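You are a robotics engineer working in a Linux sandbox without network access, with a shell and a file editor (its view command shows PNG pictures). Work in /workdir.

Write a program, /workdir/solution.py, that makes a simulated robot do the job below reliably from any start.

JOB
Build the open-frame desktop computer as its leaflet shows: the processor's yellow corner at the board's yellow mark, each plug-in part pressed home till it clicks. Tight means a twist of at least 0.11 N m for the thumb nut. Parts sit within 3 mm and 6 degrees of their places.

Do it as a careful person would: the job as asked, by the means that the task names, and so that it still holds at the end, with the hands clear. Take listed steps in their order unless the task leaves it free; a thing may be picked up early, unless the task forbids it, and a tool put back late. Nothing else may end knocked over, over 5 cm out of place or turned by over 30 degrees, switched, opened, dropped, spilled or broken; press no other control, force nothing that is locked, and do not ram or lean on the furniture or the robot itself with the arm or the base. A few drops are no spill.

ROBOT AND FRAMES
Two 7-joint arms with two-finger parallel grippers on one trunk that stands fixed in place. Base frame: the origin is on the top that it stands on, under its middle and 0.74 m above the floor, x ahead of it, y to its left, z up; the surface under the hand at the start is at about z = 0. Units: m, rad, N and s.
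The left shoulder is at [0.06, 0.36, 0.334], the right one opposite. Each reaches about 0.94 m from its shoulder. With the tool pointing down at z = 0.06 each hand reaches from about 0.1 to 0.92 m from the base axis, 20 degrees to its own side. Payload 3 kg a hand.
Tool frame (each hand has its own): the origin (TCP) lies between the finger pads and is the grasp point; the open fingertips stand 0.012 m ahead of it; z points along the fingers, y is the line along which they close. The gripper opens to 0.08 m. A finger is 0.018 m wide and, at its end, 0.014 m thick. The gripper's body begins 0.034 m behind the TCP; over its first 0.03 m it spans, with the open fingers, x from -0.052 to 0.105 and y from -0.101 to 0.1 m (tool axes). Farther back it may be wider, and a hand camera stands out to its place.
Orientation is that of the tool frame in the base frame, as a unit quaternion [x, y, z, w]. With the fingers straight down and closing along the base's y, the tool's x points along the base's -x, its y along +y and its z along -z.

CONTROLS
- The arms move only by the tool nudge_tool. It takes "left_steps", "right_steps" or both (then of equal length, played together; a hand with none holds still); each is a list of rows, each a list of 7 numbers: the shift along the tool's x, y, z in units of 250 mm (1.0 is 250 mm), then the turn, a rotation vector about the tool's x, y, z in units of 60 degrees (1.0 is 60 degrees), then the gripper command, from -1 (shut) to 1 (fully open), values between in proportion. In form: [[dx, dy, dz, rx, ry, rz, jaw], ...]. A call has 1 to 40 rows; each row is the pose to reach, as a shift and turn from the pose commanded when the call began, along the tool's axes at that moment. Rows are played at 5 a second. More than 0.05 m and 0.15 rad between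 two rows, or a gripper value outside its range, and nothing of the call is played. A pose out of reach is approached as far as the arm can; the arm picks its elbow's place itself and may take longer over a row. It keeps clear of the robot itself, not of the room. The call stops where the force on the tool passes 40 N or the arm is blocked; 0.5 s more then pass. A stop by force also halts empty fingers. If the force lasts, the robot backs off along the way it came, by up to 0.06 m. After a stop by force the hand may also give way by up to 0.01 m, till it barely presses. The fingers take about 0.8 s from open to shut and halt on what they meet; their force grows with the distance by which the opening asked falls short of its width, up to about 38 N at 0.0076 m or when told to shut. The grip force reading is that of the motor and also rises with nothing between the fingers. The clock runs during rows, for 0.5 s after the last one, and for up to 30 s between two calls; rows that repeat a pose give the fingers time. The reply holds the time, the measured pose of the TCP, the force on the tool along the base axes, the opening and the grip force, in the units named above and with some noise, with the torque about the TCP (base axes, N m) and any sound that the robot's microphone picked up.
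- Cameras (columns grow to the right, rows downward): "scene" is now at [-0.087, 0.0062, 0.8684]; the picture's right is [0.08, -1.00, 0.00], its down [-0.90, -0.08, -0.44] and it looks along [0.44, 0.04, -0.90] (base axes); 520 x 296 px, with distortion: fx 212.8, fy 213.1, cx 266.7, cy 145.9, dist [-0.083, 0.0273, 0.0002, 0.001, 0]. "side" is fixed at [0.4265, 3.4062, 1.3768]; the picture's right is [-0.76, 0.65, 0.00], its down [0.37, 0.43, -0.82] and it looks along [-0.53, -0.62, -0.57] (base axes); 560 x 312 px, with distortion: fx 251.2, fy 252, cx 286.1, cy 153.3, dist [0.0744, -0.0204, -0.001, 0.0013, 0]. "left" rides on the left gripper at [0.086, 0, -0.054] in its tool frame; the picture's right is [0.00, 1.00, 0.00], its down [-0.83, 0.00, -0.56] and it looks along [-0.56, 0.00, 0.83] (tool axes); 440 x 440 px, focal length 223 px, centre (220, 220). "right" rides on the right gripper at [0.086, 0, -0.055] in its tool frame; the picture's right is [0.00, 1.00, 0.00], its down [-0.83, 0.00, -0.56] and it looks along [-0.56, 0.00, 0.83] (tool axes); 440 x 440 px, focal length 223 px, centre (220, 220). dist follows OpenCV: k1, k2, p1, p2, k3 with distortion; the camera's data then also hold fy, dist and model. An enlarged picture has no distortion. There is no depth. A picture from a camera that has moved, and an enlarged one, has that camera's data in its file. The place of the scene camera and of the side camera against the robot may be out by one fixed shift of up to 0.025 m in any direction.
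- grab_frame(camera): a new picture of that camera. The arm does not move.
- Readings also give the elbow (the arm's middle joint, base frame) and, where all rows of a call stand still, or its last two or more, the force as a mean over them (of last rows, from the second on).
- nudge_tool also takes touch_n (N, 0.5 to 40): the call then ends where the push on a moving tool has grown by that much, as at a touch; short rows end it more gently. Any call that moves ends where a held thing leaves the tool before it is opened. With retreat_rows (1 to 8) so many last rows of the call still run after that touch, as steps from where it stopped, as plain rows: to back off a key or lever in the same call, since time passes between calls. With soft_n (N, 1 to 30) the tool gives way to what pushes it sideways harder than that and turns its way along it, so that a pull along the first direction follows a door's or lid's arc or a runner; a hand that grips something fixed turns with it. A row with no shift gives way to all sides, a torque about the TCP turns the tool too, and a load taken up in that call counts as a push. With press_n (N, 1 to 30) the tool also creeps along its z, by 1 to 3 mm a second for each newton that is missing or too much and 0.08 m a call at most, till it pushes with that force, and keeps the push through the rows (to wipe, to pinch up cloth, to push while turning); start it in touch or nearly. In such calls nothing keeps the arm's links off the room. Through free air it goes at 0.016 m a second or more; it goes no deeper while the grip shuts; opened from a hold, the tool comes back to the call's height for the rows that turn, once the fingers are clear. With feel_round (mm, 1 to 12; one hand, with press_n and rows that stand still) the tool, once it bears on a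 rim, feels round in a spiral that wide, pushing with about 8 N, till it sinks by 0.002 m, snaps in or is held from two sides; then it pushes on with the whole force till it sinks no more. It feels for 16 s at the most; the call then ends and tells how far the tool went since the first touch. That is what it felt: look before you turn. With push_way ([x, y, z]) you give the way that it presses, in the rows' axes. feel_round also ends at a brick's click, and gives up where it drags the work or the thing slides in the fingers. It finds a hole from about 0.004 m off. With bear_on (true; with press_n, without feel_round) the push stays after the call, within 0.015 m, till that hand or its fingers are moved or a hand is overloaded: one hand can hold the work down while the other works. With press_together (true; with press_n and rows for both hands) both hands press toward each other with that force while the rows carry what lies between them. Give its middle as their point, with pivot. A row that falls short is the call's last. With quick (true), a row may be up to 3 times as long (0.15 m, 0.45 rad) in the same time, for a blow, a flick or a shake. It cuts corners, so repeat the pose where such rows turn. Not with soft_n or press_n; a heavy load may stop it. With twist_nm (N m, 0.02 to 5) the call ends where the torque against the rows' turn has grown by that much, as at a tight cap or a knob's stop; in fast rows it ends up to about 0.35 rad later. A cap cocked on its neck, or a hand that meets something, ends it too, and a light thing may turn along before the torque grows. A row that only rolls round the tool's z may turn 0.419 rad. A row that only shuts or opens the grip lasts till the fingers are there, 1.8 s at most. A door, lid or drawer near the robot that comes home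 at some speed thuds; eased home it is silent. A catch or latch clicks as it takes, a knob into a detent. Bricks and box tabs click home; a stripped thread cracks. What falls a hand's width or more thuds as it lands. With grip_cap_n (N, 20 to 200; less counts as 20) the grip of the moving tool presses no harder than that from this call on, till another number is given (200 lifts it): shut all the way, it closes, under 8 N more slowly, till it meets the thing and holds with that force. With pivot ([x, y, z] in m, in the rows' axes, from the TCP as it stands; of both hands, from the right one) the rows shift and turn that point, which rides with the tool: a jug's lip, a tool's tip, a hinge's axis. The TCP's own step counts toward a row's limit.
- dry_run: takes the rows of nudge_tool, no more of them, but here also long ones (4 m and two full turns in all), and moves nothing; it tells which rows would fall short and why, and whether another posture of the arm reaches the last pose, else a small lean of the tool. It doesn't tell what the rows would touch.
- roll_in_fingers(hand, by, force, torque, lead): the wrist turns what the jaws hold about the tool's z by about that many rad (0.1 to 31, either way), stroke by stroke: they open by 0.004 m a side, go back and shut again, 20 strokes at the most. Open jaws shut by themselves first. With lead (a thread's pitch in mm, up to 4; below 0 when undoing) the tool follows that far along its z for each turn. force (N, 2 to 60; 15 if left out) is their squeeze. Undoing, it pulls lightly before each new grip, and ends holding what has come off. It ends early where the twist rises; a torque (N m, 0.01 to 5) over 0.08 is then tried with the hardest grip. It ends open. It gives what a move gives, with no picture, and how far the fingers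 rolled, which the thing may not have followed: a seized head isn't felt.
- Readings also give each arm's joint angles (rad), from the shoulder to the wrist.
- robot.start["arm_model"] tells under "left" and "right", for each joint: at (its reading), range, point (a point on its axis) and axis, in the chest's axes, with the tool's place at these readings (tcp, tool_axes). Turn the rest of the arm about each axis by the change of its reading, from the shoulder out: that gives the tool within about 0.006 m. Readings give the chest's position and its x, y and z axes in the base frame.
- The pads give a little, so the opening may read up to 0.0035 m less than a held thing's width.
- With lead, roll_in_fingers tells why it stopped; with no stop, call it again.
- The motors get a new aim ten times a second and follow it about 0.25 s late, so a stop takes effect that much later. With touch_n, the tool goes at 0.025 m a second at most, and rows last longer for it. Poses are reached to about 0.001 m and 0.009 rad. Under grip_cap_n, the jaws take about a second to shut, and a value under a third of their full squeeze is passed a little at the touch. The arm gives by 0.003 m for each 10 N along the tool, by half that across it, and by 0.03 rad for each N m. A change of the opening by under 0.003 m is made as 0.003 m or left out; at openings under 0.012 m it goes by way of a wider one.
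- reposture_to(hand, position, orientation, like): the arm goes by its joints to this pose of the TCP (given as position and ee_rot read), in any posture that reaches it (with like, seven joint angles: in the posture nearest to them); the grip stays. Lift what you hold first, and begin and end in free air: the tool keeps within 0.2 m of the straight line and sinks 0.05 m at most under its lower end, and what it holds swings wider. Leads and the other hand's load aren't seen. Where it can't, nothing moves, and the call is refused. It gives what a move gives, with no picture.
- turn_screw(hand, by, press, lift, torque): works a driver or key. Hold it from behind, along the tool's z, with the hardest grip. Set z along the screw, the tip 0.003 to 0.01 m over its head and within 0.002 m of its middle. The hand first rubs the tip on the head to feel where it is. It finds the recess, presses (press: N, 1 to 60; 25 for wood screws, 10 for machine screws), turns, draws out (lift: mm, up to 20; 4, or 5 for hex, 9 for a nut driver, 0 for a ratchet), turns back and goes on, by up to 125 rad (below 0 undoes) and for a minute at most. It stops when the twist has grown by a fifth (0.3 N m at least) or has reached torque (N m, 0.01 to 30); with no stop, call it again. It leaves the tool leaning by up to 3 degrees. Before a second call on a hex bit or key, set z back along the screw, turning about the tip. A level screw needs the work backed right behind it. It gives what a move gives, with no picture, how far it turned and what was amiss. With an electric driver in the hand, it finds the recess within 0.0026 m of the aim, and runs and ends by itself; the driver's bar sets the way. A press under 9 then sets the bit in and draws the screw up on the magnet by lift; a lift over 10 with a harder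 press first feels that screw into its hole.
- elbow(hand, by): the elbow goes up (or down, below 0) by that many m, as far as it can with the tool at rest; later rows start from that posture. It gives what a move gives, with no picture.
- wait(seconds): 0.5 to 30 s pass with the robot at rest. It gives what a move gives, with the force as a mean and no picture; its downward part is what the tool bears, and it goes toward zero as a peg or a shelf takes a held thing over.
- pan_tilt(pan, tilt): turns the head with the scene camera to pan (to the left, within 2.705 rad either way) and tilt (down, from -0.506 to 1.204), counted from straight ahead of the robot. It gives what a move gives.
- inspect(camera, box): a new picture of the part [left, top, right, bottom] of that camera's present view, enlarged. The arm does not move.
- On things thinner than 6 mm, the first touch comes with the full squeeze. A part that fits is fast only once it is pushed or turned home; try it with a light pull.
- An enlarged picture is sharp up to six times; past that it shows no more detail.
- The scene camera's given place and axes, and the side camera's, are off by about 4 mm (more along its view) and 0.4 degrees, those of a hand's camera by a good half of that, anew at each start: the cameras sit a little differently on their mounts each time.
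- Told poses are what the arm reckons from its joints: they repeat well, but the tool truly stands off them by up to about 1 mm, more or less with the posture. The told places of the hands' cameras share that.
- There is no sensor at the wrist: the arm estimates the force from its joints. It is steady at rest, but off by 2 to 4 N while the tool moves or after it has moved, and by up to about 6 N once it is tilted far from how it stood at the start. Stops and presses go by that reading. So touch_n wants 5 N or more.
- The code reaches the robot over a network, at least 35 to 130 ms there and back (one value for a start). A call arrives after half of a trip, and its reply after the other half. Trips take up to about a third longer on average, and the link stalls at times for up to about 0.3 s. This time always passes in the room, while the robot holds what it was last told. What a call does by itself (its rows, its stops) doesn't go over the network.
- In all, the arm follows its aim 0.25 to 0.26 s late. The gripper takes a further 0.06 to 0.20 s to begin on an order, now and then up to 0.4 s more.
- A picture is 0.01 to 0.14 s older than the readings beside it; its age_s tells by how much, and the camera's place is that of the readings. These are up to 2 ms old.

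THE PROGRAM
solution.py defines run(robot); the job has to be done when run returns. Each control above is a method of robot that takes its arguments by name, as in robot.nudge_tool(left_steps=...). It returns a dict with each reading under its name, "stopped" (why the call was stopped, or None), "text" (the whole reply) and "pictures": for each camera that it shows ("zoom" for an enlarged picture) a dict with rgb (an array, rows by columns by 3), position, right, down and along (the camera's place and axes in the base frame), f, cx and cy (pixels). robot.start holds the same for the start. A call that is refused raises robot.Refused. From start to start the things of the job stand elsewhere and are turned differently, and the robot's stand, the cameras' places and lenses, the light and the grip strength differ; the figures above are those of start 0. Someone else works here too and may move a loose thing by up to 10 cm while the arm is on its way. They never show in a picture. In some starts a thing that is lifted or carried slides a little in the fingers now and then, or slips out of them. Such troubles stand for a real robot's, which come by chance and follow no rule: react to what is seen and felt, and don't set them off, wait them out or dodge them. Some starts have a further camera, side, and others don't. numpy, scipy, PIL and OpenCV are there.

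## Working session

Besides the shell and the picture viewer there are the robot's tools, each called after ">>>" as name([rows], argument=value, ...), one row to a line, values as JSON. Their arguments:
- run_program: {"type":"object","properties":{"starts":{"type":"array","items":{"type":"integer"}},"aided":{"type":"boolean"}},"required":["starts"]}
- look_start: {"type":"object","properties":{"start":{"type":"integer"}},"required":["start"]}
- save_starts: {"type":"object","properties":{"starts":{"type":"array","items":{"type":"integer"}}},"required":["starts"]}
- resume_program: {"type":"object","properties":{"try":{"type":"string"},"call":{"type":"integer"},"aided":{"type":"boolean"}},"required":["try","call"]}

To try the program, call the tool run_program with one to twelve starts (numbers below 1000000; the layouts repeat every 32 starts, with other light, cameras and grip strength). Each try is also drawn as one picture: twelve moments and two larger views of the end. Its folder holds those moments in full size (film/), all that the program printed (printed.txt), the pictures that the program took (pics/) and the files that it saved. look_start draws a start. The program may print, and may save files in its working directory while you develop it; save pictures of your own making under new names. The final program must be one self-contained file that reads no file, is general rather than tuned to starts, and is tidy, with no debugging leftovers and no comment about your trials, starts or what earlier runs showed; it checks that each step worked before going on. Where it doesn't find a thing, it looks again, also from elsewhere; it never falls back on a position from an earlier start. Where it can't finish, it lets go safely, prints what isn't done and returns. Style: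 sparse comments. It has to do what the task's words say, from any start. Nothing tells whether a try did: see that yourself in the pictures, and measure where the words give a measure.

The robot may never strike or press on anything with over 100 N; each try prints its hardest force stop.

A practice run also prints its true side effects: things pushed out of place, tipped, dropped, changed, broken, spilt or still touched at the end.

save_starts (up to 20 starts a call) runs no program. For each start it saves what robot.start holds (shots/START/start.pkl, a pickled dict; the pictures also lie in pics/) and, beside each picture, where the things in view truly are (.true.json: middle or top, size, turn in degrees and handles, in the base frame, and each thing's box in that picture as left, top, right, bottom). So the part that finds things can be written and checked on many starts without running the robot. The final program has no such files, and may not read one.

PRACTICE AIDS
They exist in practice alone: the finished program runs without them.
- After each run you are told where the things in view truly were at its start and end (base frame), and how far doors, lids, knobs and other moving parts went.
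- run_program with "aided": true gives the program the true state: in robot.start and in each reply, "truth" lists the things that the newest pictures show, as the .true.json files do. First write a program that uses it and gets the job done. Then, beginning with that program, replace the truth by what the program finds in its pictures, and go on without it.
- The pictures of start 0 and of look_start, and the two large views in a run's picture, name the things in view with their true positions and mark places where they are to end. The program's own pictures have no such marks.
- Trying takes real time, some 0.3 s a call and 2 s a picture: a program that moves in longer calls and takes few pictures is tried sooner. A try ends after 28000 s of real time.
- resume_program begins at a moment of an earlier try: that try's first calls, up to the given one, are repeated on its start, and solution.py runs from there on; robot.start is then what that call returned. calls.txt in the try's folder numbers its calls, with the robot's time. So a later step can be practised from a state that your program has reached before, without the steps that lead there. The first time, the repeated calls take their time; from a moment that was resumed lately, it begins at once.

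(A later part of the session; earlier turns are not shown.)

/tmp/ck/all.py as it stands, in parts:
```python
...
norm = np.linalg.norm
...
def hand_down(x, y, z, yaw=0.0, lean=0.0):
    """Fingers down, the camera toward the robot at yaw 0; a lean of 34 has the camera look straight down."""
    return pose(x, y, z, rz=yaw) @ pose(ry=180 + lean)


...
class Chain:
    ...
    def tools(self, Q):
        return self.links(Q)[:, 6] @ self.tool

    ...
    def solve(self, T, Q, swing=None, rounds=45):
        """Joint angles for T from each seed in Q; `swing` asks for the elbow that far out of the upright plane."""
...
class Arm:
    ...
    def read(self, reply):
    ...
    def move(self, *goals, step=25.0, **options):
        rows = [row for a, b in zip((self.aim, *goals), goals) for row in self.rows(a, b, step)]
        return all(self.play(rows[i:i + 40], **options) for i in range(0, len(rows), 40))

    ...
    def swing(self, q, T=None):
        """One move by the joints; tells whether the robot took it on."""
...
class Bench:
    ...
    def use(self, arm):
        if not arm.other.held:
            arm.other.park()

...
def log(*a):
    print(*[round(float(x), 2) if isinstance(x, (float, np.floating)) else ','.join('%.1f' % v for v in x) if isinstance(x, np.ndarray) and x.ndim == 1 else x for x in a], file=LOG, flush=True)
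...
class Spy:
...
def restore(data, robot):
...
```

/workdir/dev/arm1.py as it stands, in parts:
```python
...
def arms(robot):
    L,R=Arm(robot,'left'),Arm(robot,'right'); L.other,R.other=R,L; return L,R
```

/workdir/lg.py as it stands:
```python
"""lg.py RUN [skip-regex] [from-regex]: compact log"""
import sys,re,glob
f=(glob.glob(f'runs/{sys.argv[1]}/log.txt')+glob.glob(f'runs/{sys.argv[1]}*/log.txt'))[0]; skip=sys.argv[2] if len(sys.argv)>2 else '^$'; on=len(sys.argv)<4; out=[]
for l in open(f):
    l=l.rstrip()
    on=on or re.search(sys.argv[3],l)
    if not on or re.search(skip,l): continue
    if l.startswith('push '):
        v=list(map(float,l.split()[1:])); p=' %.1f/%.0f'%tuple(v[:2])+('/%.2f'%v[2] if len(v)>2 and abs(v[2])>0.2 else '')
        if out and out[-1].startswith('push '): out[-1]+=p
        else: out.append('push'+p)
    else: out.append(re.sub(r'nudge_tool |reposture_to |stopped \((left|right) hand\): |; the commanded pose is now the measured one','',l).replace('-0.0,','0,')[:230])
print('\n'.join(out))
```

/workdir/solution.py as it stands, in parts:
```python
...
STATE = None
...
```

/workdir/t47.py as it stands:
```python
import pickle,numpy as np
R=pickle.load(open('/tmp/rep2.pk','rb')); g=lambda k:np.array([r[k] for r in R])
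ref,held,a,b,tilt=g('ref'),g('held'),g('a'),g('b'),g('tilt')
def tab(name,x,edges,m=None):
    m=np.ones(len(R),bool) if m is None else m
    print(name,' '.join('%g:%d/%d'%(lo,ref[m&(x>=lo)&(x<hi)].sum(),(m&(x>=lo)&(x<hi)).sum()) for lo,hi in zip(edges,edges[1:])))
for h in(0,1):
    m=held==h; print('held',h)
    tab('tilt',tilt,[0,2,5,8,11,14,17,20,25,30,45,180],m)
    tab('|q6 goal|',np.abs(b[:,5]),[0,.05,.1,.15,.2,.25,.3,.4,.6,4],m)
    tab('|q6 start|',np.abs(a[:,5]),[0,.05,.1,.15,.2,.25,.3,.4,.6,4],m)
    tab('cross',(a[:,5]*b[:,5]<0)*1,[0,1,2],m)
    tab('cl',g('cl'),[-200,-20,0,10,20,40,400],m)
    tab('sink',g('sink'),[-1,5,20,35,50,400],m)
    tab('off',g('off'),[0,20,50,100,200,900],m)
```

```bash
cd /workdir && cat > t48.py <<'EOF'
exec(open('t47.py').read().split('for h in')[0])
np.set_printoptions(precision=2,suppress=True,linewidth=220)
ends,far,dev,cl,run,dist=g('ends'),g('far'),g('dev'),g('cl'),g('run'),g('dist')
m=held&(cl>10)&(ends>=3); cross=a[:,5]*b[:,5]<0
for name,mm in (('same',m&~cross),('cross',m&cross)):
    print(name); tab('ends',ends,[3,6,9,12,15,20,25,30,40,60,90,180],mm); tab('dev',dev,[0,1,2,3,4,5,6,8,10,14,20,45,180],mm); tab('q6 goal',b[:,5],[-3,-.6,-.4,-.3,-.2,-.1,0,.1,.2,.3,.4,.6,3],mm)
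print({r:'%d/%d'%(ref[m&(run==r)].sum(),(m&(run==r)).sum()) for r in sorted(set(run[m]))})
k=0
for i in np.flatnonzero(m&ref&~cross):
    r=R[i]
    if r['run']!='038_start1' and (k:=k+1)%2: print(r['run'],r['n'],r['a'],r['b'],'ends %.0f dev %.0f dist %.0f cl %.0f'%(r['ends'],r['dev'],r['dist'],r['cl']))
EOF
python3 t48.py
```

```text
same
ends 3:0/200 6:9/133 9:9/47 12:18/68 15:29/70 20:9/56 25:2/35 30:4/63 40:2/72 60:6/37 90:0/0
dev 0:0/272 1:0/133 2:13/83 3:10/52 4:4/52 5:25/50 6:24/55 8:2/24 10:1/21 14:1/20 20:7/16 45:1/3
q6 goal -3:0/0 -0.6:0/14 -0.4:0/28 -0.3:10/14 -0.2:18/24 -0.1:49/56 0:0/6 0.1:0/10 0.2:0/38 0.3:0/85 0.4:0/221 0.6:11/285
cross
ends 3:1/2 6:6/10 9:0/4 12:2/4 15:9/9 20:10/13 25:20/22 30:11/14 40:18/21 60:72/74 90:0/0
dev 0:0/4 1:0/6 2:1/4 3:5/8 4:10/11 5:9/11 6:13/13 8:4/6 10:36/38 14:48/49 20:20/20 45:3/3
q6 goal -3:0/0 -0.6:2/2 -0.4:2/3 -0.3:0/0 -0.2:0/2 -0.1:1/3 0:34/38 0.1:5/9 0.2:27/32 0.3:56/58 0.4:13/17 0.6:9/9
{np.str_('033_start0'): '0/23', np.str_('033_start1'): '0/14', np.str_('033_start2'): '0/28', np.str_('033_start4'): '3/26', np.str_('033_start5'): '6/24', np.str_('033_start6'): '0/17', np.str_('033_start9'): '1/15', np.str_('034_start32'): '0/46', np.str_('034_start33'): '3/33', np.str_('035_start39'): '0/17', np.str_('036_start1'): '2/17', np.str_('036_start10'): '0/45', np.str_('036_start12'): '29/79', np.str_('036_start13'): '3/21', np.str_('036_start14'): '2/28', np.str_('036_start3'): '2/46', np.str_('036_start6'): '0/19', np.str_('036_start9'): '5/12', np.str_('038_start1'): '161/192', np.str_('038_start11'): '2/76', np.str_('038_start13'): '0/19', np.str_('038_start6'): '0/81', np.str_('038_start7'): '5/44', np.str_('038_start8'): '13/23', np.str_('038_start9'): '0/9'}
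033_start4 1403 [-0.59  0.07  0.66  2.81  2.33  0.14  1.21] [-0.05  0.17  0.31  2.31  1.56  0.95 -0.55] ends 77 dev 29 dist 367 cl 52
033_start5 678 [ 0.63  0.37 -1.06  2.87 -2.35 -0.49 -0.69] [ 1.26  0.33 -0.98  2.61 -1.21 -0.05  0.45] ends 25 dev 16 dist 323 cl 14
033_start5 680 [ 0.63  0.37 -1.06  2.87 -2.35 -0.49 -0.69] [ 1.03  0.33 -1.11  2.81 -1.61 -0.23  0.04] ends 21 dev 6 dist 169 cl 14
034_start33 1496 [0.69 0.41 0.07 1.94 0.16 0.92 0.2 ] [ 0.34 -0.05  0.12  2.18  0.85  1.7  -3.37] ends 71 dev 51 dist 254 cl 119
036_start12 1834 [ 1.55  0.5  -1.63  2.77 -1.94 -0.55  2.05] [ 1.34  0.22 -0.64  2.66 -0.91 -0.12 -0.1 ] ends 20 dev 6 dist 290 cl 41
036_start12 1836 [ 1.55  0.5  -1.63  2.77 -1.94 -0.55  2.05] [ 1.21  0.32 -0.82  2.66 -0.97 -0.05  1.45] ends 11 dev 3 dist 176 cl 41
036_start12 1842 [ 1.55  0.5  -1.63  2.77 -1.94 -0.55  2.05] [ 0.73  0.3  -0.8   2.77 -0.95 -0.22  1.01] ends 7 dev 2 dist 114 cl 37
036_start12 1848 [ 1.55  0.5  -1.63  2.77 -1.94 -0.55  2.05] [ 0.64  0.29 -0.74  2.79 -0.9  -0.23  0.92] ends 7 dev 2 dist 113 cl 36
036_start12 1857 [ 1.55  0.5  -1.63  2.77 -1.94 -0.55  2.05] [ 0.68  0.32 -0.78  2.73 -0.92 -0.2   0.94] ends 9 dev 3 dist 134 cl 40
036_start12 1866 [ 1.55  0.5  -1.63  2.77 -1.94 -0.55  2.05] [ 0.75  0.36 -0.81  2.67 -0.96 -0.18  1.02] ends 11 dev 3 dist 148 cl 41
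036_start12 1878 [ 1.55  0.5  -1.63  2.77 -1.94 -0.55  2.05] [ 0.7   0.36 -0.8   2.67 -0.93 -0.18  0.95] ends 11 dev 3 dist 157 cl 41
036_start12 1884 [ 1.55  0.5  -1.63  2.77 -1.94 -0.55  2.05] [ 0.67  0.34 -0.85  2.71 -1.05 -0.19  1.25] ends 9 dev 2 dist 144 cl 41
036_start12 1890 [ 1.55  0.5  -1.63  2.77 -1.94 -0.55  2.05] [ 0.67  0.35 -0.85  2.68 -1.05 -0.18  1.25] ends 10 dev 2 dist 155 cl 41
036_start12 1899 [ 1.55  0.5  -1.63  2.77 -1.94 -0.55  2.05] [ 0.65  0.4  -0.83  2.61 -1.03 -0.15  1.23] ends 13 dev 3 dist 185 cl 41
036_start12 1905 [ 1.55  0.5  -1.63  2.77 -1.94 -0.55  2.05] [ 0.87  0.27 -1.03  2.81 -1.11 -0.23  1.33] ends 7 dev 2 dist 100 cl 32
036_start12 2550 [ 1.78  0.35 -1.62  2.73  0.75  0.98 -1.87] [ 1.38 -0.4  -0.77  2.46  0.71  1.09 -3.35] ends 73 dev 32 dist 370 cl 60
036_start13 157 [ 1.87 -0.8   0.72  2.13 -1.48  0.78  1.37] [ 0.96 -1.5   0.44  2.18 -1.2   1.14  1.13] ends 36 dev 5 dist 397 cl 30
036_start14 241 [ 1.04  0.29 -1.8   2.81 -2.51 -0.48  1.79] [ 0.98  0.38 -1.14  2.55 -1.54 -0.08  1.41] ends 28 dev 3 dist 283 cl 23
036_start9 212 [ 0.81 -0.01 -0.13  2.72  2.61 -0.33  0.76] [ 0.91  0.13 -0.09  2.53  1.74 -0.03  0.88] ends 14 dev 2 dist 197 cl 91
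036_start9 215 [ 0.76 -0.02 -0.19  2.49  2.83 -0.52  0.4 ] [ 0.87  0.12 -0.13  2.41  1.89 -0.17  0.75] ends 21 dev 3 dist 171 cl 130
038_start11 1735 [ 0.83  0.44 -0.52  2.43  0.6   0.39  1.36] [ 0.34 -0.03  0.03  2.28  1.08  1.52 -0.79] ends 66 dev 37 dist 381 cl 40
038_start7 1670 [ 0.57  0.43 -0.97  2.7   1.14  0.38  1.38] [ 0.52  0.05 -0.56  2.31  0.95  1.1  -1.31] ends 44 dev 33 dist 426 cl 29
```

```bash
cd /workdir && cat > t48.py <<'EOF'
exec(open('t47.py').read().split('for h in')[0])
import matplotlib; matplotlib.use('Agg')
EOF
python3 -c "import matplotlib" 2>&1; cat > t48.py <<'EOF'
exec(open('t47.py').read().split('for h in')[0])
import cv2
ends,dev,cl=g('ends'),g('dev'),g('cl')
ims=[]
for h in(0,1):
    im=np.full((600,760,3),255,np.uint8); xy=lambda q:(int(380+q[4]*120),int(400-q[5]*300))
    cv2.line(im,(0,400),(760,400),(0,0,0),1); cv2.line(im,(380,0),(380,600),(0,0,0),1)
    m=(held==h)&(cl>20)&(np.minimum(a[:,5],b[:,5])<0.3)
    for i in np.flatnonzero(m&~ref): cv2.arrowedLine(im,xy(a[i]),xy(b[i]),(0,170,0),1,cv2.LINE_AA,tipLength=6/(1+np.linalg.norm(np.subtract(xy(a[i]),xy(b[i])))))
    for i in np.flatnonzero(m&ref)[::1+2*h]: cv2.arrowedLine(im,xy(a[i]),xy(b[i]),(0,0,255),1,cv2.LINE_AA,tipLength=6/(1+np.linalg.norm(np.subtract(xy(a[i]),xy(b[i])))))
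    ims.append(im)
cv2.imwrite('v/a.png',np.hstack(ims))
EOF
python3 t48.py
```

```text
Traceback (most recent call last):
  File "<string>", line 1, in <module>
    import matplotlib
ModuleNotFoundError: No module named 'matplotlib'
```

View /workdir/v/a.png

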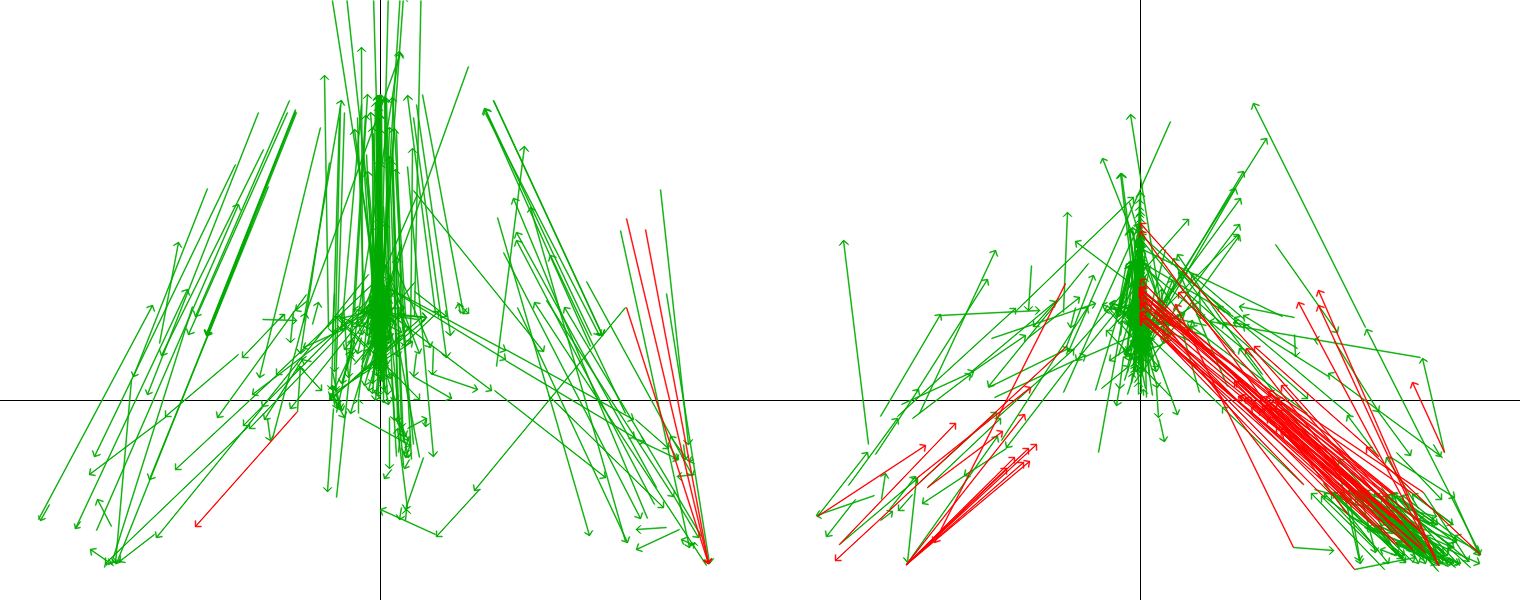

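```bash
cd /workdir && cat > dev/m10.py <<'EOF'
def run(robot):
    robot=Spy(robot)
    try:
        job=restore(STATE,robot); arm=job.bench.arms[0]; arm.read(robot.start); arm.aim=arm.T; arm.jaw=0
        a=arm.q.copy(); b=np.array([1.06,0.43,0,2.14,0,0.56,1.09]); log('limits',arm.chain.limits.T)
        b=arm.chain.solve(hand_down(340,-137,250),[b])[0][0]
        def sw(q):
            ok=arm.swing(q); return ok
        def back():
            for q in np.linspace(arm.q,a,14)[1:]: sw(q)
            log('back',np.abs(arm.q-a).max())
        for n in (1,3,6,12):
            out=''.join('.' if sw(q) else 'X' for q in np.linspace(a,b,n+1)[1:]); log('steps',n,out,arm.q)
            if '.' in out: back()
        T=arm.chain.tools(b)[0]
        try:
            arm.read(robot.reposture_to(hand='left',position=(T[:3,3]/1000).tolist(),orientation=Rotation.from_matrix(T[:3,:3]).as_quat().tolist())); arm.aim=arm.T; log('no like',arm.q); back()
        except robot.Refused: log('no like refused')
        ok=arm.move(*arm.chain.tools(np.linspace(arm.q,b,12)[1:])); log('rows',ok,arm.q,b,arm.text[:200])
        log('then swing',sw(b),arm.q)
    except Exception: log('EXC',traceback.format_exc()); print('EXC')
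EOF
python3 mk.py dev m10.py runs/038_start1 18; cat mk.py
```

```text
"""mk.py final | mk.py dev [main.py] [TRY LABEL]"""
import sys,glob,base64,pickle,re
parts=sorted(glob.glob('dev/p[0-9]_*.py'))
src=''.join(open(p).read() for p in parts)
if sys.argv[1]=='final':
    src=''.join(l for l in src.splitlines(True) if not l.rstrip().endswith('#dbg'))
    src=src.rstrip()+'\n'
else:
    src+='\n'+open('dev/dev.py').read()+'\nSTATE = None\n'
    if len(sys.argv)>4:
        d=open(f'runs/{sys.argv[3]}/ck_{sys.argv[4]}.pk','rb').read()
        src+='STATE = base64.b64decode(%r)\n'%base64.b64encode(d).decode(); print('try',sys.argv[3],'call',pickle.loads(d)[0])
    src+=open('dev/'+sys.argv[2]).read()
open('solution.py','w').write(src); compile(src,'solution.py','exec')Traceback (most recent call last):
  File "/workdir/mk.py", line 11, in <module>
    d=open(f'runs/{sys.argv[3]}/ck_{sys.argv[4]}.pk','rb').read()
      ~~~~^^^^^^^^^^^^^^^^^^^^^^^^^^^^^^^^^^^^^^^^^^^^^^^^
FileNotFoundError: [Errno 2] No such file or directory: 'runs/runs/038_start1/ck_18.pk'
```

>>> resume_program(try="038_start1", call=151)

```text
start 1: the program ran to its end; ended at 199 s after 0 calls; force stops 0; side effects: pc spacer is still touched; picture: runs/039_start1/film.png
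truly, at the start (base frame, m): open computer frame middle [0.353, -0.061, 0.019], turned -88.0 degrees; main board middle [0.33, 0.17, 0.036], turned -90.0 degrees; brass spacer middle [0.449, 0.104, 0.007], turned 180.0 degrees; brass spacer middle [0.591, 0.228, 0.007], turned 123.0 degrees; brass spacer middle [0.512, 0.227, 0.007], turned -122.0 degrees; processor middle [0.509, 0.148, 0.002], turned 168.0 degrees; memory module middle [0.365, -0.293, 0.026], turned -87.0 degrees; memory module middle [0.367, -0.331, 0.026], turned -87.0 degrees; graphics card middle [0.452, -0.553, 0.014], turned -33.0 degrees; wireless card middle [0.413, -0.463, 0.025], turned -87.0 degrees; boot stick middle [0.365, -0.466, 0.03], turned -87.0 degrees; power module middle [0.394, -0.374, 0.029], turned -87.0 degrees; power button module middle [0.23, -0.214, 0.008], turned 60.0 degrees; drive module middle [0.556, -0.32, 0.007], turned -73.0 degrees; heat sink middle [0.53, -0.076, 0.02], turned -86.0 degrees; cooling fan middle [0.528, -0.212, 0.007], turned -80.0 degrees
truly, at the end (base frame, m): open computer frame middle [0.353, -0.061, 0.019], turned -88.0 degrees; main board middle [0.33, 0.17, 0.036], turned -90.0 degrees; brass spacer middle [0.274, 0.012, 0.019], turned -178.0 degrees; brass spacer middle [0.591, 0.228, 0.007], turned 123.0 degrees; brass spacer middle [0.426, 0.018, 0.019], turned -119.0 degrees; processor middle [0.509, 0.148, 0.002], turned 168.0 degrees; thumb nut middle [0.18, 0.009, 0.005], turned 60.0 degrees; memory module middle [0.365, -0.293, 0.026], turned -87.0 degrees; memory module middle [0.367, -0.331, 0.026], turned -87.0 degrees; graphics card middle [0.452, -0.553, 0.014], turned -33.0 degrees; wireless card middle [0.413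, -0.463, 0.025], turned -87.0 degrees; boot stick middle [0.365, -0.466, 0.03], turned -87.0 degrees; power module middle [0.394, -0.374, 0.029], turned -87.0 degrees; power button module middle [0.23, -0.214, 0.008], turned 60.0 degrees; drive module middle [0.556, -0.32, 0.007], turned -73.0 degrees; heat sink middle [0.53, -0.076, 0.02], turned -86.0 degrees
EXC
```

```bash
cd /workdir && python3 mk.py dev m10.py 038_start1 18
```

```text
try 038_start1 call 131
```

>>> resume_program(try="038_start1", call=151)

```text
start 1: the program ran to its end; ended at 266 s after 64 calls; force stops 0; side effects: pc spacer is still touched; picture: runs/040_start1/film.png
truly, at the start (base frame, m): open computer frame middle [0.353, -0.061, 0.019], turned -88.0 degrees; main board middle [0.33, 0.17, 0.036], turned -90.0 degrees; brass spacer middle [0.449, 0.104, 0.007], turned 180.0 degrees; brass spacer middle [0.591, 0.228, 0.007], turned 123.0 degrees; brass spacer middle [0.512, 0.227, 0.007], turned -122.0 degrees; processor middle [0.509, 0.148, 0.002], turned 168.0 degrees; memory module middle [0.365, -0.293, 0.026], turned -87.0 degrees; memory module middle [0.367, -0.331, 0.026], turned -87.0 degrees; graphics card middle [0.452, -0.553, 0.014], turned -33.0 degrees; wireless card middle [0.413, -0.463, 0.025], turned -87.0 degrees; boot stick middle [0.365, -0.466, 0.03], turned -87.0 degrees; power module middle [0.394, -0.374, 0.029], turned -87.0 degrees; power button module middle [0.23, -0.214, 0.008], turned 60.0 degrees; drive module middle [0.556, -0.32, 0.007], turned -73.0 degrees; heat sink middle [0.53, -0.076, 0.02], turned -86.0 degrees; cooling fan middle [0.528, -0.212, 0.007], turned -80.0 degrees
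truly, at the end (base frame, m): open computer frame middle [0.353, -0.061, 0.019], turned -88.0 degrees; main board middle [0.33, 0.17, 0.036], turned -90.0 degrees; brass spacer middle [0.274, 0.012, 0.019], turned -178.0 degrees; brass spacer middle [0.341, -0.137, 0.24], turned -38.0 degrees; brass spacer middle [0.426, 0.018, 0.019], turned -119.0 degrees; processor middle [0.509, 0.148, 0.002], turned 168.0 degrees; thumb nut middle [0.295, 0.319, 0.005], turned 37.0 degrees; thumb nut middle [0.241, 0.301, 0.005], turned 133.0 degrees; thumb nut middle [0.18, 0.009, 0.005], turned 60.0 degrees; memory module middle [0.365, -0.293, 0.026], turned -87.0 degrees; memory module middle [0.367, -0.331, 0.026], turned -87.0 degrees; graphics card middle [0.452, -0.553, 0.014], turned -33.0 degrees; wireless card middle [0.413, -0.463, 0.025], turned -87.0 degrees; boot stick middle [0.365, -0.466, 0.03], turned -87.0 degrees; power module middle [0.394, -0.374, 0.029], turned -87.0 degrees; power button module middle [0.23, -0.214, 0.008], turned 60.0 degrees
```

```bash
cd /workdir && python3 lg.py 040_start1 REFUSED; python3 lg.py 038_start8 'REFUSED|^found|^regard|^base|^stud|^locate|^room' 'checkpoint 17' | head -60
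```

```text
limits [[-2.86 -1.73 -2.86  0.1  -2.86 -0.58 -3.65]
 [ 2.86  1.73  2.86  3.04  2.86  3.12  2.08]]
steps 1 X 1.9,0.1,-1.1,2.7,1.3,-0.5,-0.2
steps 3 ... 1.1,0.2,0,2.1,0.0,0.9,1.1
back 0.11
steps 6 ...... 1.1,0.2,0,2.1,0.0,0.9,1.1
back 0.06
steps 12 ............ 1.1,0.2,-0.1,2.1,0.0,0.9,1.0
back 0.1
no like refused
rows True 2.0,0.3,-1.0,2.1,0.3,0.9,0.9 1.1,0.2,0.0,2.1,0,0.9,1.1 t: 263.8
left_position: [0.3401, -0.1375, 0.2502]
left_ee_rot: [0.002, 1.0, 0.0, 0.001]
left_contact_force: [0.2, 0.9, -1.0]
left_moment: [-0.11, -0.01, -0.07]
left_grip_width: 0.011
left_finger_force
then swing True 1.1,0.2,0,2.1,0.0,0.9,1.1
== checkpoint 17 call 529 t 781.5 real 577
pinches 3.4,3.3,5.1,3.3,3.6,3.1,3.3,3.2,4.5,3.1,3.0,3.4,3.6
excess inf 5 rough 3.56
plan spacer 3.56 right grip 0.8,-4.4,19.0,175.1,18.7,-89.8 depth 13.6 open 21.41 -59.5,-282.3,34.3,179.2,-49.9,-56.7 None
LOST spacer -50.2,-295.4,23.2,-68.7,-2.9,36.5
    option 1.58 0.08 0.84 0 -71.6,-269.0,3.9,-26.9,52.0,144.1
    option 1.59 0.07 0.84 0 -84.2,-271.4,15.4,-168.5,10.0,-92.4
    option 1.52 0.07 0.86 0.06 -83.3,-270.9,14.2,180.0,0.0,-92.8
    option 1.53 0.16 0.9 0 -63.0,-268.6,5.0,16.0,-80.5,-16.7
    option 1.55 0.17 0.98 0.06 -63.6,-269.0,5.6,90.0,-86.9,-89.0
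    option 1.61 0.15 0.93 0 -64.4,-270.0,2.3,-68.0,-8.9,90.3
    option 1.54 0.17 0.97 0.06 -63.6,-269.0,5.6,-90.0,-11.5,90.9
    option 0.39 0.1 0.21 0.04 -54.2,-288.4,21.1,-71.3,-2.7,49.9
FOUND spacer 0.98 -63.6,-269.0,5.6,90.0,-86.9,-89.0 -70.6,-269.1,5.6
pinches 3.2,4.5,2.6,2.7,2.9,3.4,4.5,2.9,7.9,3.1,9.9,2.4,4.4,7.2,3.5
excess inf 5 rough 3.95
plan spacer 3.95 left grip 10.4,3.8,7.2,91.7,2.7,-54.3 depth 13.54 open 23.58 -70.9,-265.9,16.2,179.9,-32.6,-85.7 None
LOST spacer -63.6,-269.0,5.6,90.0,-86.9,-89.0
    option 1.65 0.05 0.83 0 -85.2,-264.8,6.8,-91.5,-0.2,148.8
    option 1.66 0.05 0.89 0.06 -85.7,-264.8,6.3,-90.0,0.3,149.6
    option 1.67 0.06 0.84 0 -93.0,-261.2,5.4,174.3,-87.6,-39.3
    option 1.67 0.06 0.9 0.06 -92.1,-261.0,6.0,90.0,-89.8,46.5
    option 1.66 0.06 0.84 0 -82.7,-263.6,6.7,95.9,0.4,-14.9
    option 1.66 0.06 0.9 0.06 -80.8,-263.7,6.0,90.0,0,-15.7
    option 1.65 0.07 0.85 0 -90.0,-270.4,7.5,13.1,89.4,-21.6
    option 1.65 0.07 0.91 0.06 -91.7,-269.6,6.2,90.0,89.5,41.2
    option 1.37 0.13 0.8 0.04 -63.7,-274.1,3.4,80.1,-86.9,-67.8
FOUND spacer 0.91 -91.7,-269.6,6.2,90.0,89.5,41.2 -87.1,-274.8,6.2
pinches 2.9,3.1,3.1,4.0,5.0,3.5,2.8,6.0,3.4,2.9,2.8,6.8,2.5,6.9,5.0,4.0,4.8,4.8,7.5,4.3,15.1,11.5,8.6,3.1
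excess inf 5 rough 3.65
plan spacer 3.65 right grip -10.1,-0.1,14.8,-177.7,52.3,-177.1 depth 13.94 open 21.11 -92.2,-269.0,16.3,179.3,-37.6,-47.0 None
LOST spacer -82.4,-280.1,6.2,-90.0,89.5,41.2
go failed right 167.1,-296.9,148.2,110.8,-80.5,-111.1 False
    option 0.78 0.46 0.73 0 -58.8,-301.6,22.4,147.8,22.3,-101.1
    option 0.76 0.14 0.47 0.06 -52.7,-298.9,30.0,-180.0,0,-98.5
    option 1.19 0.15 0.62 0 -56.7,-294.1,22.2,100.9,27.1,117.2
    option 1.15 0.14 0.65 0.06 -56.6,-294.1,21.8,90.0,28.0,114.4
    option 1.17 0.15 0.62 0 -59.5,-295.2,20.0,-107.1,-27.9,-56.3
    option 1.16 0.14 0.66 0.06 -56.4,-294.2,21.8,-90.0,-30.6,-66.0
    option 1.01 0.12 0.51 0 -51.3,-288.3,12.0,5.6,7.5,39.3
    option 0.93 0.09 0.58 0.06 -51.3,-280.9,15.6,0.0,0.0,37.3
    option -0.42 0.06 -0.15 0.04 -78.7,-286.4,3.3,-50.6,89.3,70.7
leads spacer 17.0,-68.4,-122.4,6.0,89.1 16.7,-38.4,-291.7,42.6,82.6 10.1,66.5,-290.1,95.0,108.0 9.4,-2.8,-280.0,33.3,82.0 5.6,-63.3,-171.7,11.4,78.6 5.6,-66.1,-188.3,6.1,128.5
    option 0.0 0.08 -0.08 0 -52.6,-112.6,0.9,6.7,0.9,4.2
    option 0.0 0.06 -0.04 0.06 -52.6,-117.7,0.0,0.0,0,4.1
    option 0.0 0.19 0.02 0 -54.5,-124.7,6.2,75.7,-8.2,177.4
    option 0.0 0.14 0.04 0.06 -54.5,-123.3,6.0,90.0,-6.7,-178.3
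    option -0.0 0.21 0.05 0 -46.4,-117.7,5.5,-22.9,-68.7,25.5
    option 0.0 0.1 -0.0 0.06 -45.2,-119.2,6.0,-90.0,-79.8,89.5
    option 0.0 0.09 -0.07 0 -45.2,-114.8,6.4,-90.2,-0.9,73.3
    option 0.0 0.09 -0.01 0.06 -45.3,-114.8,6.0,-90.0,-0.7,73.2
    option -0.34 0.22 0.05 0.04 -65.4,-124.6,12.4,85.1,87.2,175.7
    option 1.54 0.09 0.82 0 -70.8,-303.9,54.4,0.2,1.9,-89.3
    option 1.54 0.09 0.88 0.06 -69.3,-303.4,56.7,0,0,-88.8
    option 1.55 0.15 0.88 0 -62.9,-293.0,69.2,-72.9,-7.0,-160.8
    option 1.55 0.11 0.84 0 -54.7,-299.2,80.7,-143.4,13.6,41.1
    option 1.56 0.12 0.86 0 -55.5,-303.1,77.0,114.2,-7.4,-154.9
    option -0.23 0.09 -0.11 0.04 -37.7,-295.0,37.8,-81.3,-3.0,11.5
FOUND spacer 0.88 -62.9,-293.0,69.2,-72.9,-7.0,-160.8 -60.5,-299.3,71.2
pinches 2.4,2.9,3.0,3.7,2.6,2.6,2.9,3.0,2.9,3.1,3.0,4.0,2.8,14.8,2.3,3.3,2.3,2.7,3.4
```

```bash
cd /workdir && grep "^found" runs/038_start8/log.txt; grep -E "^(leads|FOUND|LOST|TROUBLE|plan)" runs/038_start8/log.txt | cut -c1-200 | sed -n 4,50p; cat sk.py; ls runs/038_start8/*_pin.pk | head -5
```

```text
found graphics card 0.95 248.6,-451.0,17.0,90.0,0.0,3.5
found fan 0.95 537.9,-233.6,0.1,0.0,0.0,8.4
found drive 1.17 594.1,-337.2,-0.0,0.0,0.0,18.4
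found processor block 1.12 531.5,19.4,0.0,0.0,0.0,89.7
found processor 1.11 483.6,134.4,-0.0,0.0,0.0,-139.2
found heat sink 0.97 488.0,-71.8,0.0,0.0,0.0,111.9
found power button 0.94 543.5,-439.9,7.9,-117.1,90.0,0.0
found thumb nut 1.19 552.5,164.0,0.0,0.0,0.0,-0.0
found thumb nut 1.18 348.5,318.9,0.0,0.0,0.0,0.0
found thumb nut 1.18 480.7,11.8,0.0,0.0,0.0,-0.0
found thumb nut 1.17 166.9,151.6,0.0,0.0,0.0,0.0
found spacer 1.16 472.9,256.0,0.0,0.0,0.0,0.0
found spacer 1.15 267.8,88.2,0.0,0.0,0.0,0.0
found spacer 1.14 47.4,227.8,0.0,0.0,0.0,-0.0
found spacer 1.16 326.3,426.9,0.0,0.0,0.0,0.0
LOST spacer 49.4,229.4,0.6,0.1,0.1,-0.0
leads spacer 16.8,-79.1,82.2,6.5,94.8 16.6,-75.3,275.4,6.0,89.3 16.6,-81.1,216.4,6.2,88.1 16.5,-76.8,312.8,107.3,175.3 11.6,14.5,191.7,5.2,4.0 0.0,132.3,491.4,7.0,0.0
FOUND spacer 0.71 -41.0,284.0,23.2,-21.8,0.1,7.3 -41.3,286.5,29.7
plan spacer 4.38 left grip -3.1,-7.1,7.6,-148.2,-71.3,35.5 depth 17.9 open 22.98 -43.6,279.8,32.9,-179.1,-54.1,70.7 None
LOST spacer -41.0,284.0,23.2,-21.8,0.1,7.3
FOUND spacer 0.84 -77.3,305.4,73.8,-90.0,-75.3,-179.5 -77.3,298.4,73.8
plan spacer 2.89 right grip 3.5,0.1,6.3,79.1,40.9,-91.8 depth 21.24 open 26.74 -78.0,297.6,77.2,-179.9,12.4,-137.4 None
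LOST spacer -77.2,291.4,73.8,90.0,-75.3,-179.5
leads spacer 17.0,-75.7,410.4,105.6,177.0 16.9,-68.4,302.9,98.2,89.3 16.6,-84.1,153.4,5.4,89.9 16.6,-75.0,252.9,6.4,94.2 16.2,-73.6,201.1,6.6,89.4 11.7,15.4,191.3,7.5,5.8
leads spacer 17.0,287.5,300.4,5.9,90.0 17.0,227.0,296.6,6.3,87.1 17.0,223.6,290.4,6.3,93.3 16.0,-68.0,296.7,26.0,83.9 13.3,25.9,277.3,21.3,96.6 8.0,-67.3,550.9,-1.3,85.4
leads spacer 17.0,-66.0,563.1,6.2,87.4 16.9,-82.1,-288.7,22.3,85.4 16.9,623.0,-306.0,6.6,98.9 15.2,709.5,150.1,9.6,31.3 14.6,143.9,-407.3,8.5,121.0 12.1,14.8,190.4,7.4,10.4
FOUND spacer 0.63 -50.2,-295.4,23.2,-68.7,-2.9,36.5 -54.1,-290.2,25.8
plan spacer 3.5 left grip 0.0,0.0,15.0,180.0,0.0,180.0 depth 11 open 28.0 326.3,426.9,15.0,-180.0,0.0,-180.0 None
plan spacer 3.56 right grip 0.8,-4.4,19.0,175.1,18.7,-89.8 depth 13.6 open 21.41 -59.5,-282.3,34.3,179.2,-49.9,-56.7 None
LOST spacer -50.2,-295.4,23.2,-68.7,-2.9,36.5
FOUND spacer 0.98 -63.6,-269.0,5.6,90.0,-86.9,-89.0 -70.6,-269.1,5.6
plan spacer 3.95 left grip 10.4,3.8,7.2,91.7,2.7,-54.3 depth 13.54 open 23.58 -70.9,-265.9,16.2,179.9,-32.6,-85.7 None
LOST spacer -63.6,-269.0,5.6,90.0,-86.9,-89.0
FOUND spacer 0.91 -91.7,-269.6,6.2,90.0,89.5,41.2 -87.1,-274.8,6.2
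plan spacer 3.65 right grip -10.1,-0.1,14.8,-177.7,52.3,-177.1 depth 13.94 open 21.11 -92.2,-269.0,16.3,179.3,-37.6,-47.0 None
LOST spacer -82.4,-280.1,6.2,-90.0,89.5,41.2
leads spacer 17.0,-68.4,-122.4,6.0,89.1 16.7,-38.4,-291.7,42.6,82.6 10.1,66.5,-290.1,95.0,108.0 9.4,-2.8,-280.0,33.3,82.0 5.6,-63.3,-171.7,11.4,78.6 5.6,-66.1,-188.3,6.1,128.5
FOUND spacer 0.88 -62.9,-293.0,69.2,-72.9,-7.0,-160.8 -60.5,-299.3,71.2
plan spacer 3.54 right grip 1.0,-7.1,-2.3,0.5,-42.5,-82.7 depth 15.18 open 21.01 -64.5,-289.1,75.4,-179.5,-64.5,-68.6 None
LOST spacer -62.9,-293.0,69.2,-72.9,-7.0,-160.8
leads spacer 16.9,-75.8,-282.4,22.4,86.2 16.7,-79.8,-149.7,6.1,88.3 16.7,-75.4,-204.7,6.5,95.6 16.6,-76.9,-229.5,6.0,90.7
leads spacer 16.5,46.1,-426.9,112.8,136.1 11.9,7.0,-434.6,24.7,94.4 8.6,-62.8,-297.9,31.0,91.1 6.6,61.2,-277.7,16.7,42.2 6.2,-83.2,-554.2,10.4,118.9 5.4,-81.9,-552.7,10.4,122.5
FOUND spacer 0.79 -81.3,-286.8,20.5,90.0,2.9,-179.8 -81.4,-279.8,20.5
plan spacer 2.77 right grip 1.5,4.4,9.1,-129.5,34.1,127.2 depth 21.47 open 26.5 -83.1,-277.7,24.7,179.9,-43.1,-50.0 None
LOST spacer -81.3,-286.8,20.5,90.0,2.9,-179.8
leads spacer 16.7,-36.3,-290.3,43.1,80.4 14.7,-66.6,-271.6,7.4,99.8 9.1,51.8,-290.3,107.5,93.4 8.4,-75.0,-129.4,5.0,168.8 8.3,-66.6,-167.7,6.8,87.2 8.2,-66.3,-191.8,7.9,99.1
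FOUND spacer 0.98 -69.5,-270.6,3.4,-142.9,-85.6,-128.0 -69.6,-277.6,2.9
TROUBLE no grip on the spacer
LOST spacer -69.7,-284.6,2.5,37.1,-85.6,-128.0
leads spacer 16.6,-70.8,-139.8,6.3,93.7 16.6,-73.2,-265.7,6.5,93.9 16.5,-72.8,-160.3,8.1,159.3 16.4,-70.4,-194.7,6.6,98.1 8.5,-73.6,-269.9,6.4,85.5
FOUND spacer 0.73 -82.6,-266.8,5.8,90.0,-0.2,-0.9 -82.7,-273.8,5.8
plan spacer 3.59 right grip -0.8,-9.0,7.9,106.2,-44.5,157.6 depth 16.13 open 26.63 -83.5,-272.9,14.9,180.0,15.9,132.3 None
plan spacer 4.23 left grip -4.5,-9.3,10.2,99.3,-34.8,162.9 depth 14.46 open 26.76 -87.2,-270.6,15.1,179.3,14.1,143.0 None
LOST spacer -82.8,-280.8,5.8,-90.0,-0.2,-0.9
leads spacer 15.6,-70.0,-142.7,7.2,16.2 9.0,61.9,-289.5,99.2,93.3 7.9,15.7,-281.7,21.6,87.8 7.7,-55.8,-278.9,22.1,97.0 7.7,-66.5,-184.0,7.1,80.8
leads spacer 16.7,168.6,-296.8,7.4,103.6 16.7,-5.5,-284.1,21.9,86.7 14.7,57.3,-433.5,73.7,90.4 12.8,61.0,-278.1,18.4,46.2 12.6,-63.1,-253.3,27.4,53.9 8.6,-57.2,-295.4,22.5,94.8
leads spacer 15.6,305.6,258.1,60.9,117.1 14.4,353.4,256.3,60.5,110.3 13.3,106.3,431.4,9.1,143.3 8.1,-57.1,-283.8,29.7,39.0 4.4,-68.0,-279.4,20.8,79.4 0.0,609.4,-188.1,48.7,97.0
FOUND spacer 0.58 -53.7,-281.3,30.7,-108.4,4.1,-146.9 -50.0,-286.8,28.5
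plan spacer 3.24 right grip -0.3,3.8,19.1,179.8,23.9,94.0 depth 14.03 open 20.98 -55.7,-278.3,36.0,-179.7,-47.7,-56.0 None
LOST spacer -46.2,-292.3,26.3,71.6,4.1,-146.9
leads spacer 16.5,-78.1,-121.4,7.0,96.2 15.9,-75.8,-168.5,3.9,88.4 15.8,-19.8,-293.4,97.5,104.1 6.3,-77.3,-296.2,22.5,83.2 3.8,-69.7,-276.4,5.0,89.8
FOUND spacer 0.64 -64.2,-279.1,5.4,90.0,4.5,-90.0 -71.2,-279.1,5.4
"""sk.py RUN file... : views and trace maps of seek/pin dumps -> v/a.png"""
import sys; sys.path.insert(0,'dev')
from off import *
def log(*a): print(*a)
ims=[]
for pat in sys.argv[2:]:
    for f in sorted(glob.glob(f'runs/{sys.argv[1]}*/{pat}*.pk')):
        sh,T0,T,vs,n=case(f); part=globals()[n]
        for v in vs[:3]: ims.append(overlay(v,[(sh,T)] if 'pin' in f else [],1.0,g=.8).copy())
        for v in vs[:3]:
            t=Trace(v,part); ps=[p for p in np.unique(sh.paint) if KNOWN[p]][:3]
            m=np.zeros((*t.far.shape,3)); 
            for k,p in enumerate(ps): m[...,k]=t.maps[p].clip(0,1)
            ims.append(cv2.resize((m*255).astype(np.uint8),(440,440)))
        print(f,[PAINTS[p] for p in ps])
sheet(ims,'v/a.png',6,.6)
runs/038_start8/1018_pin.pk
runs/038_start8/1030_pin.pk
runs/038_start8/1041_pin.pk
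runs/038_start8/1110_pin.pk
runs/038_start8/1119_pin.pk
```

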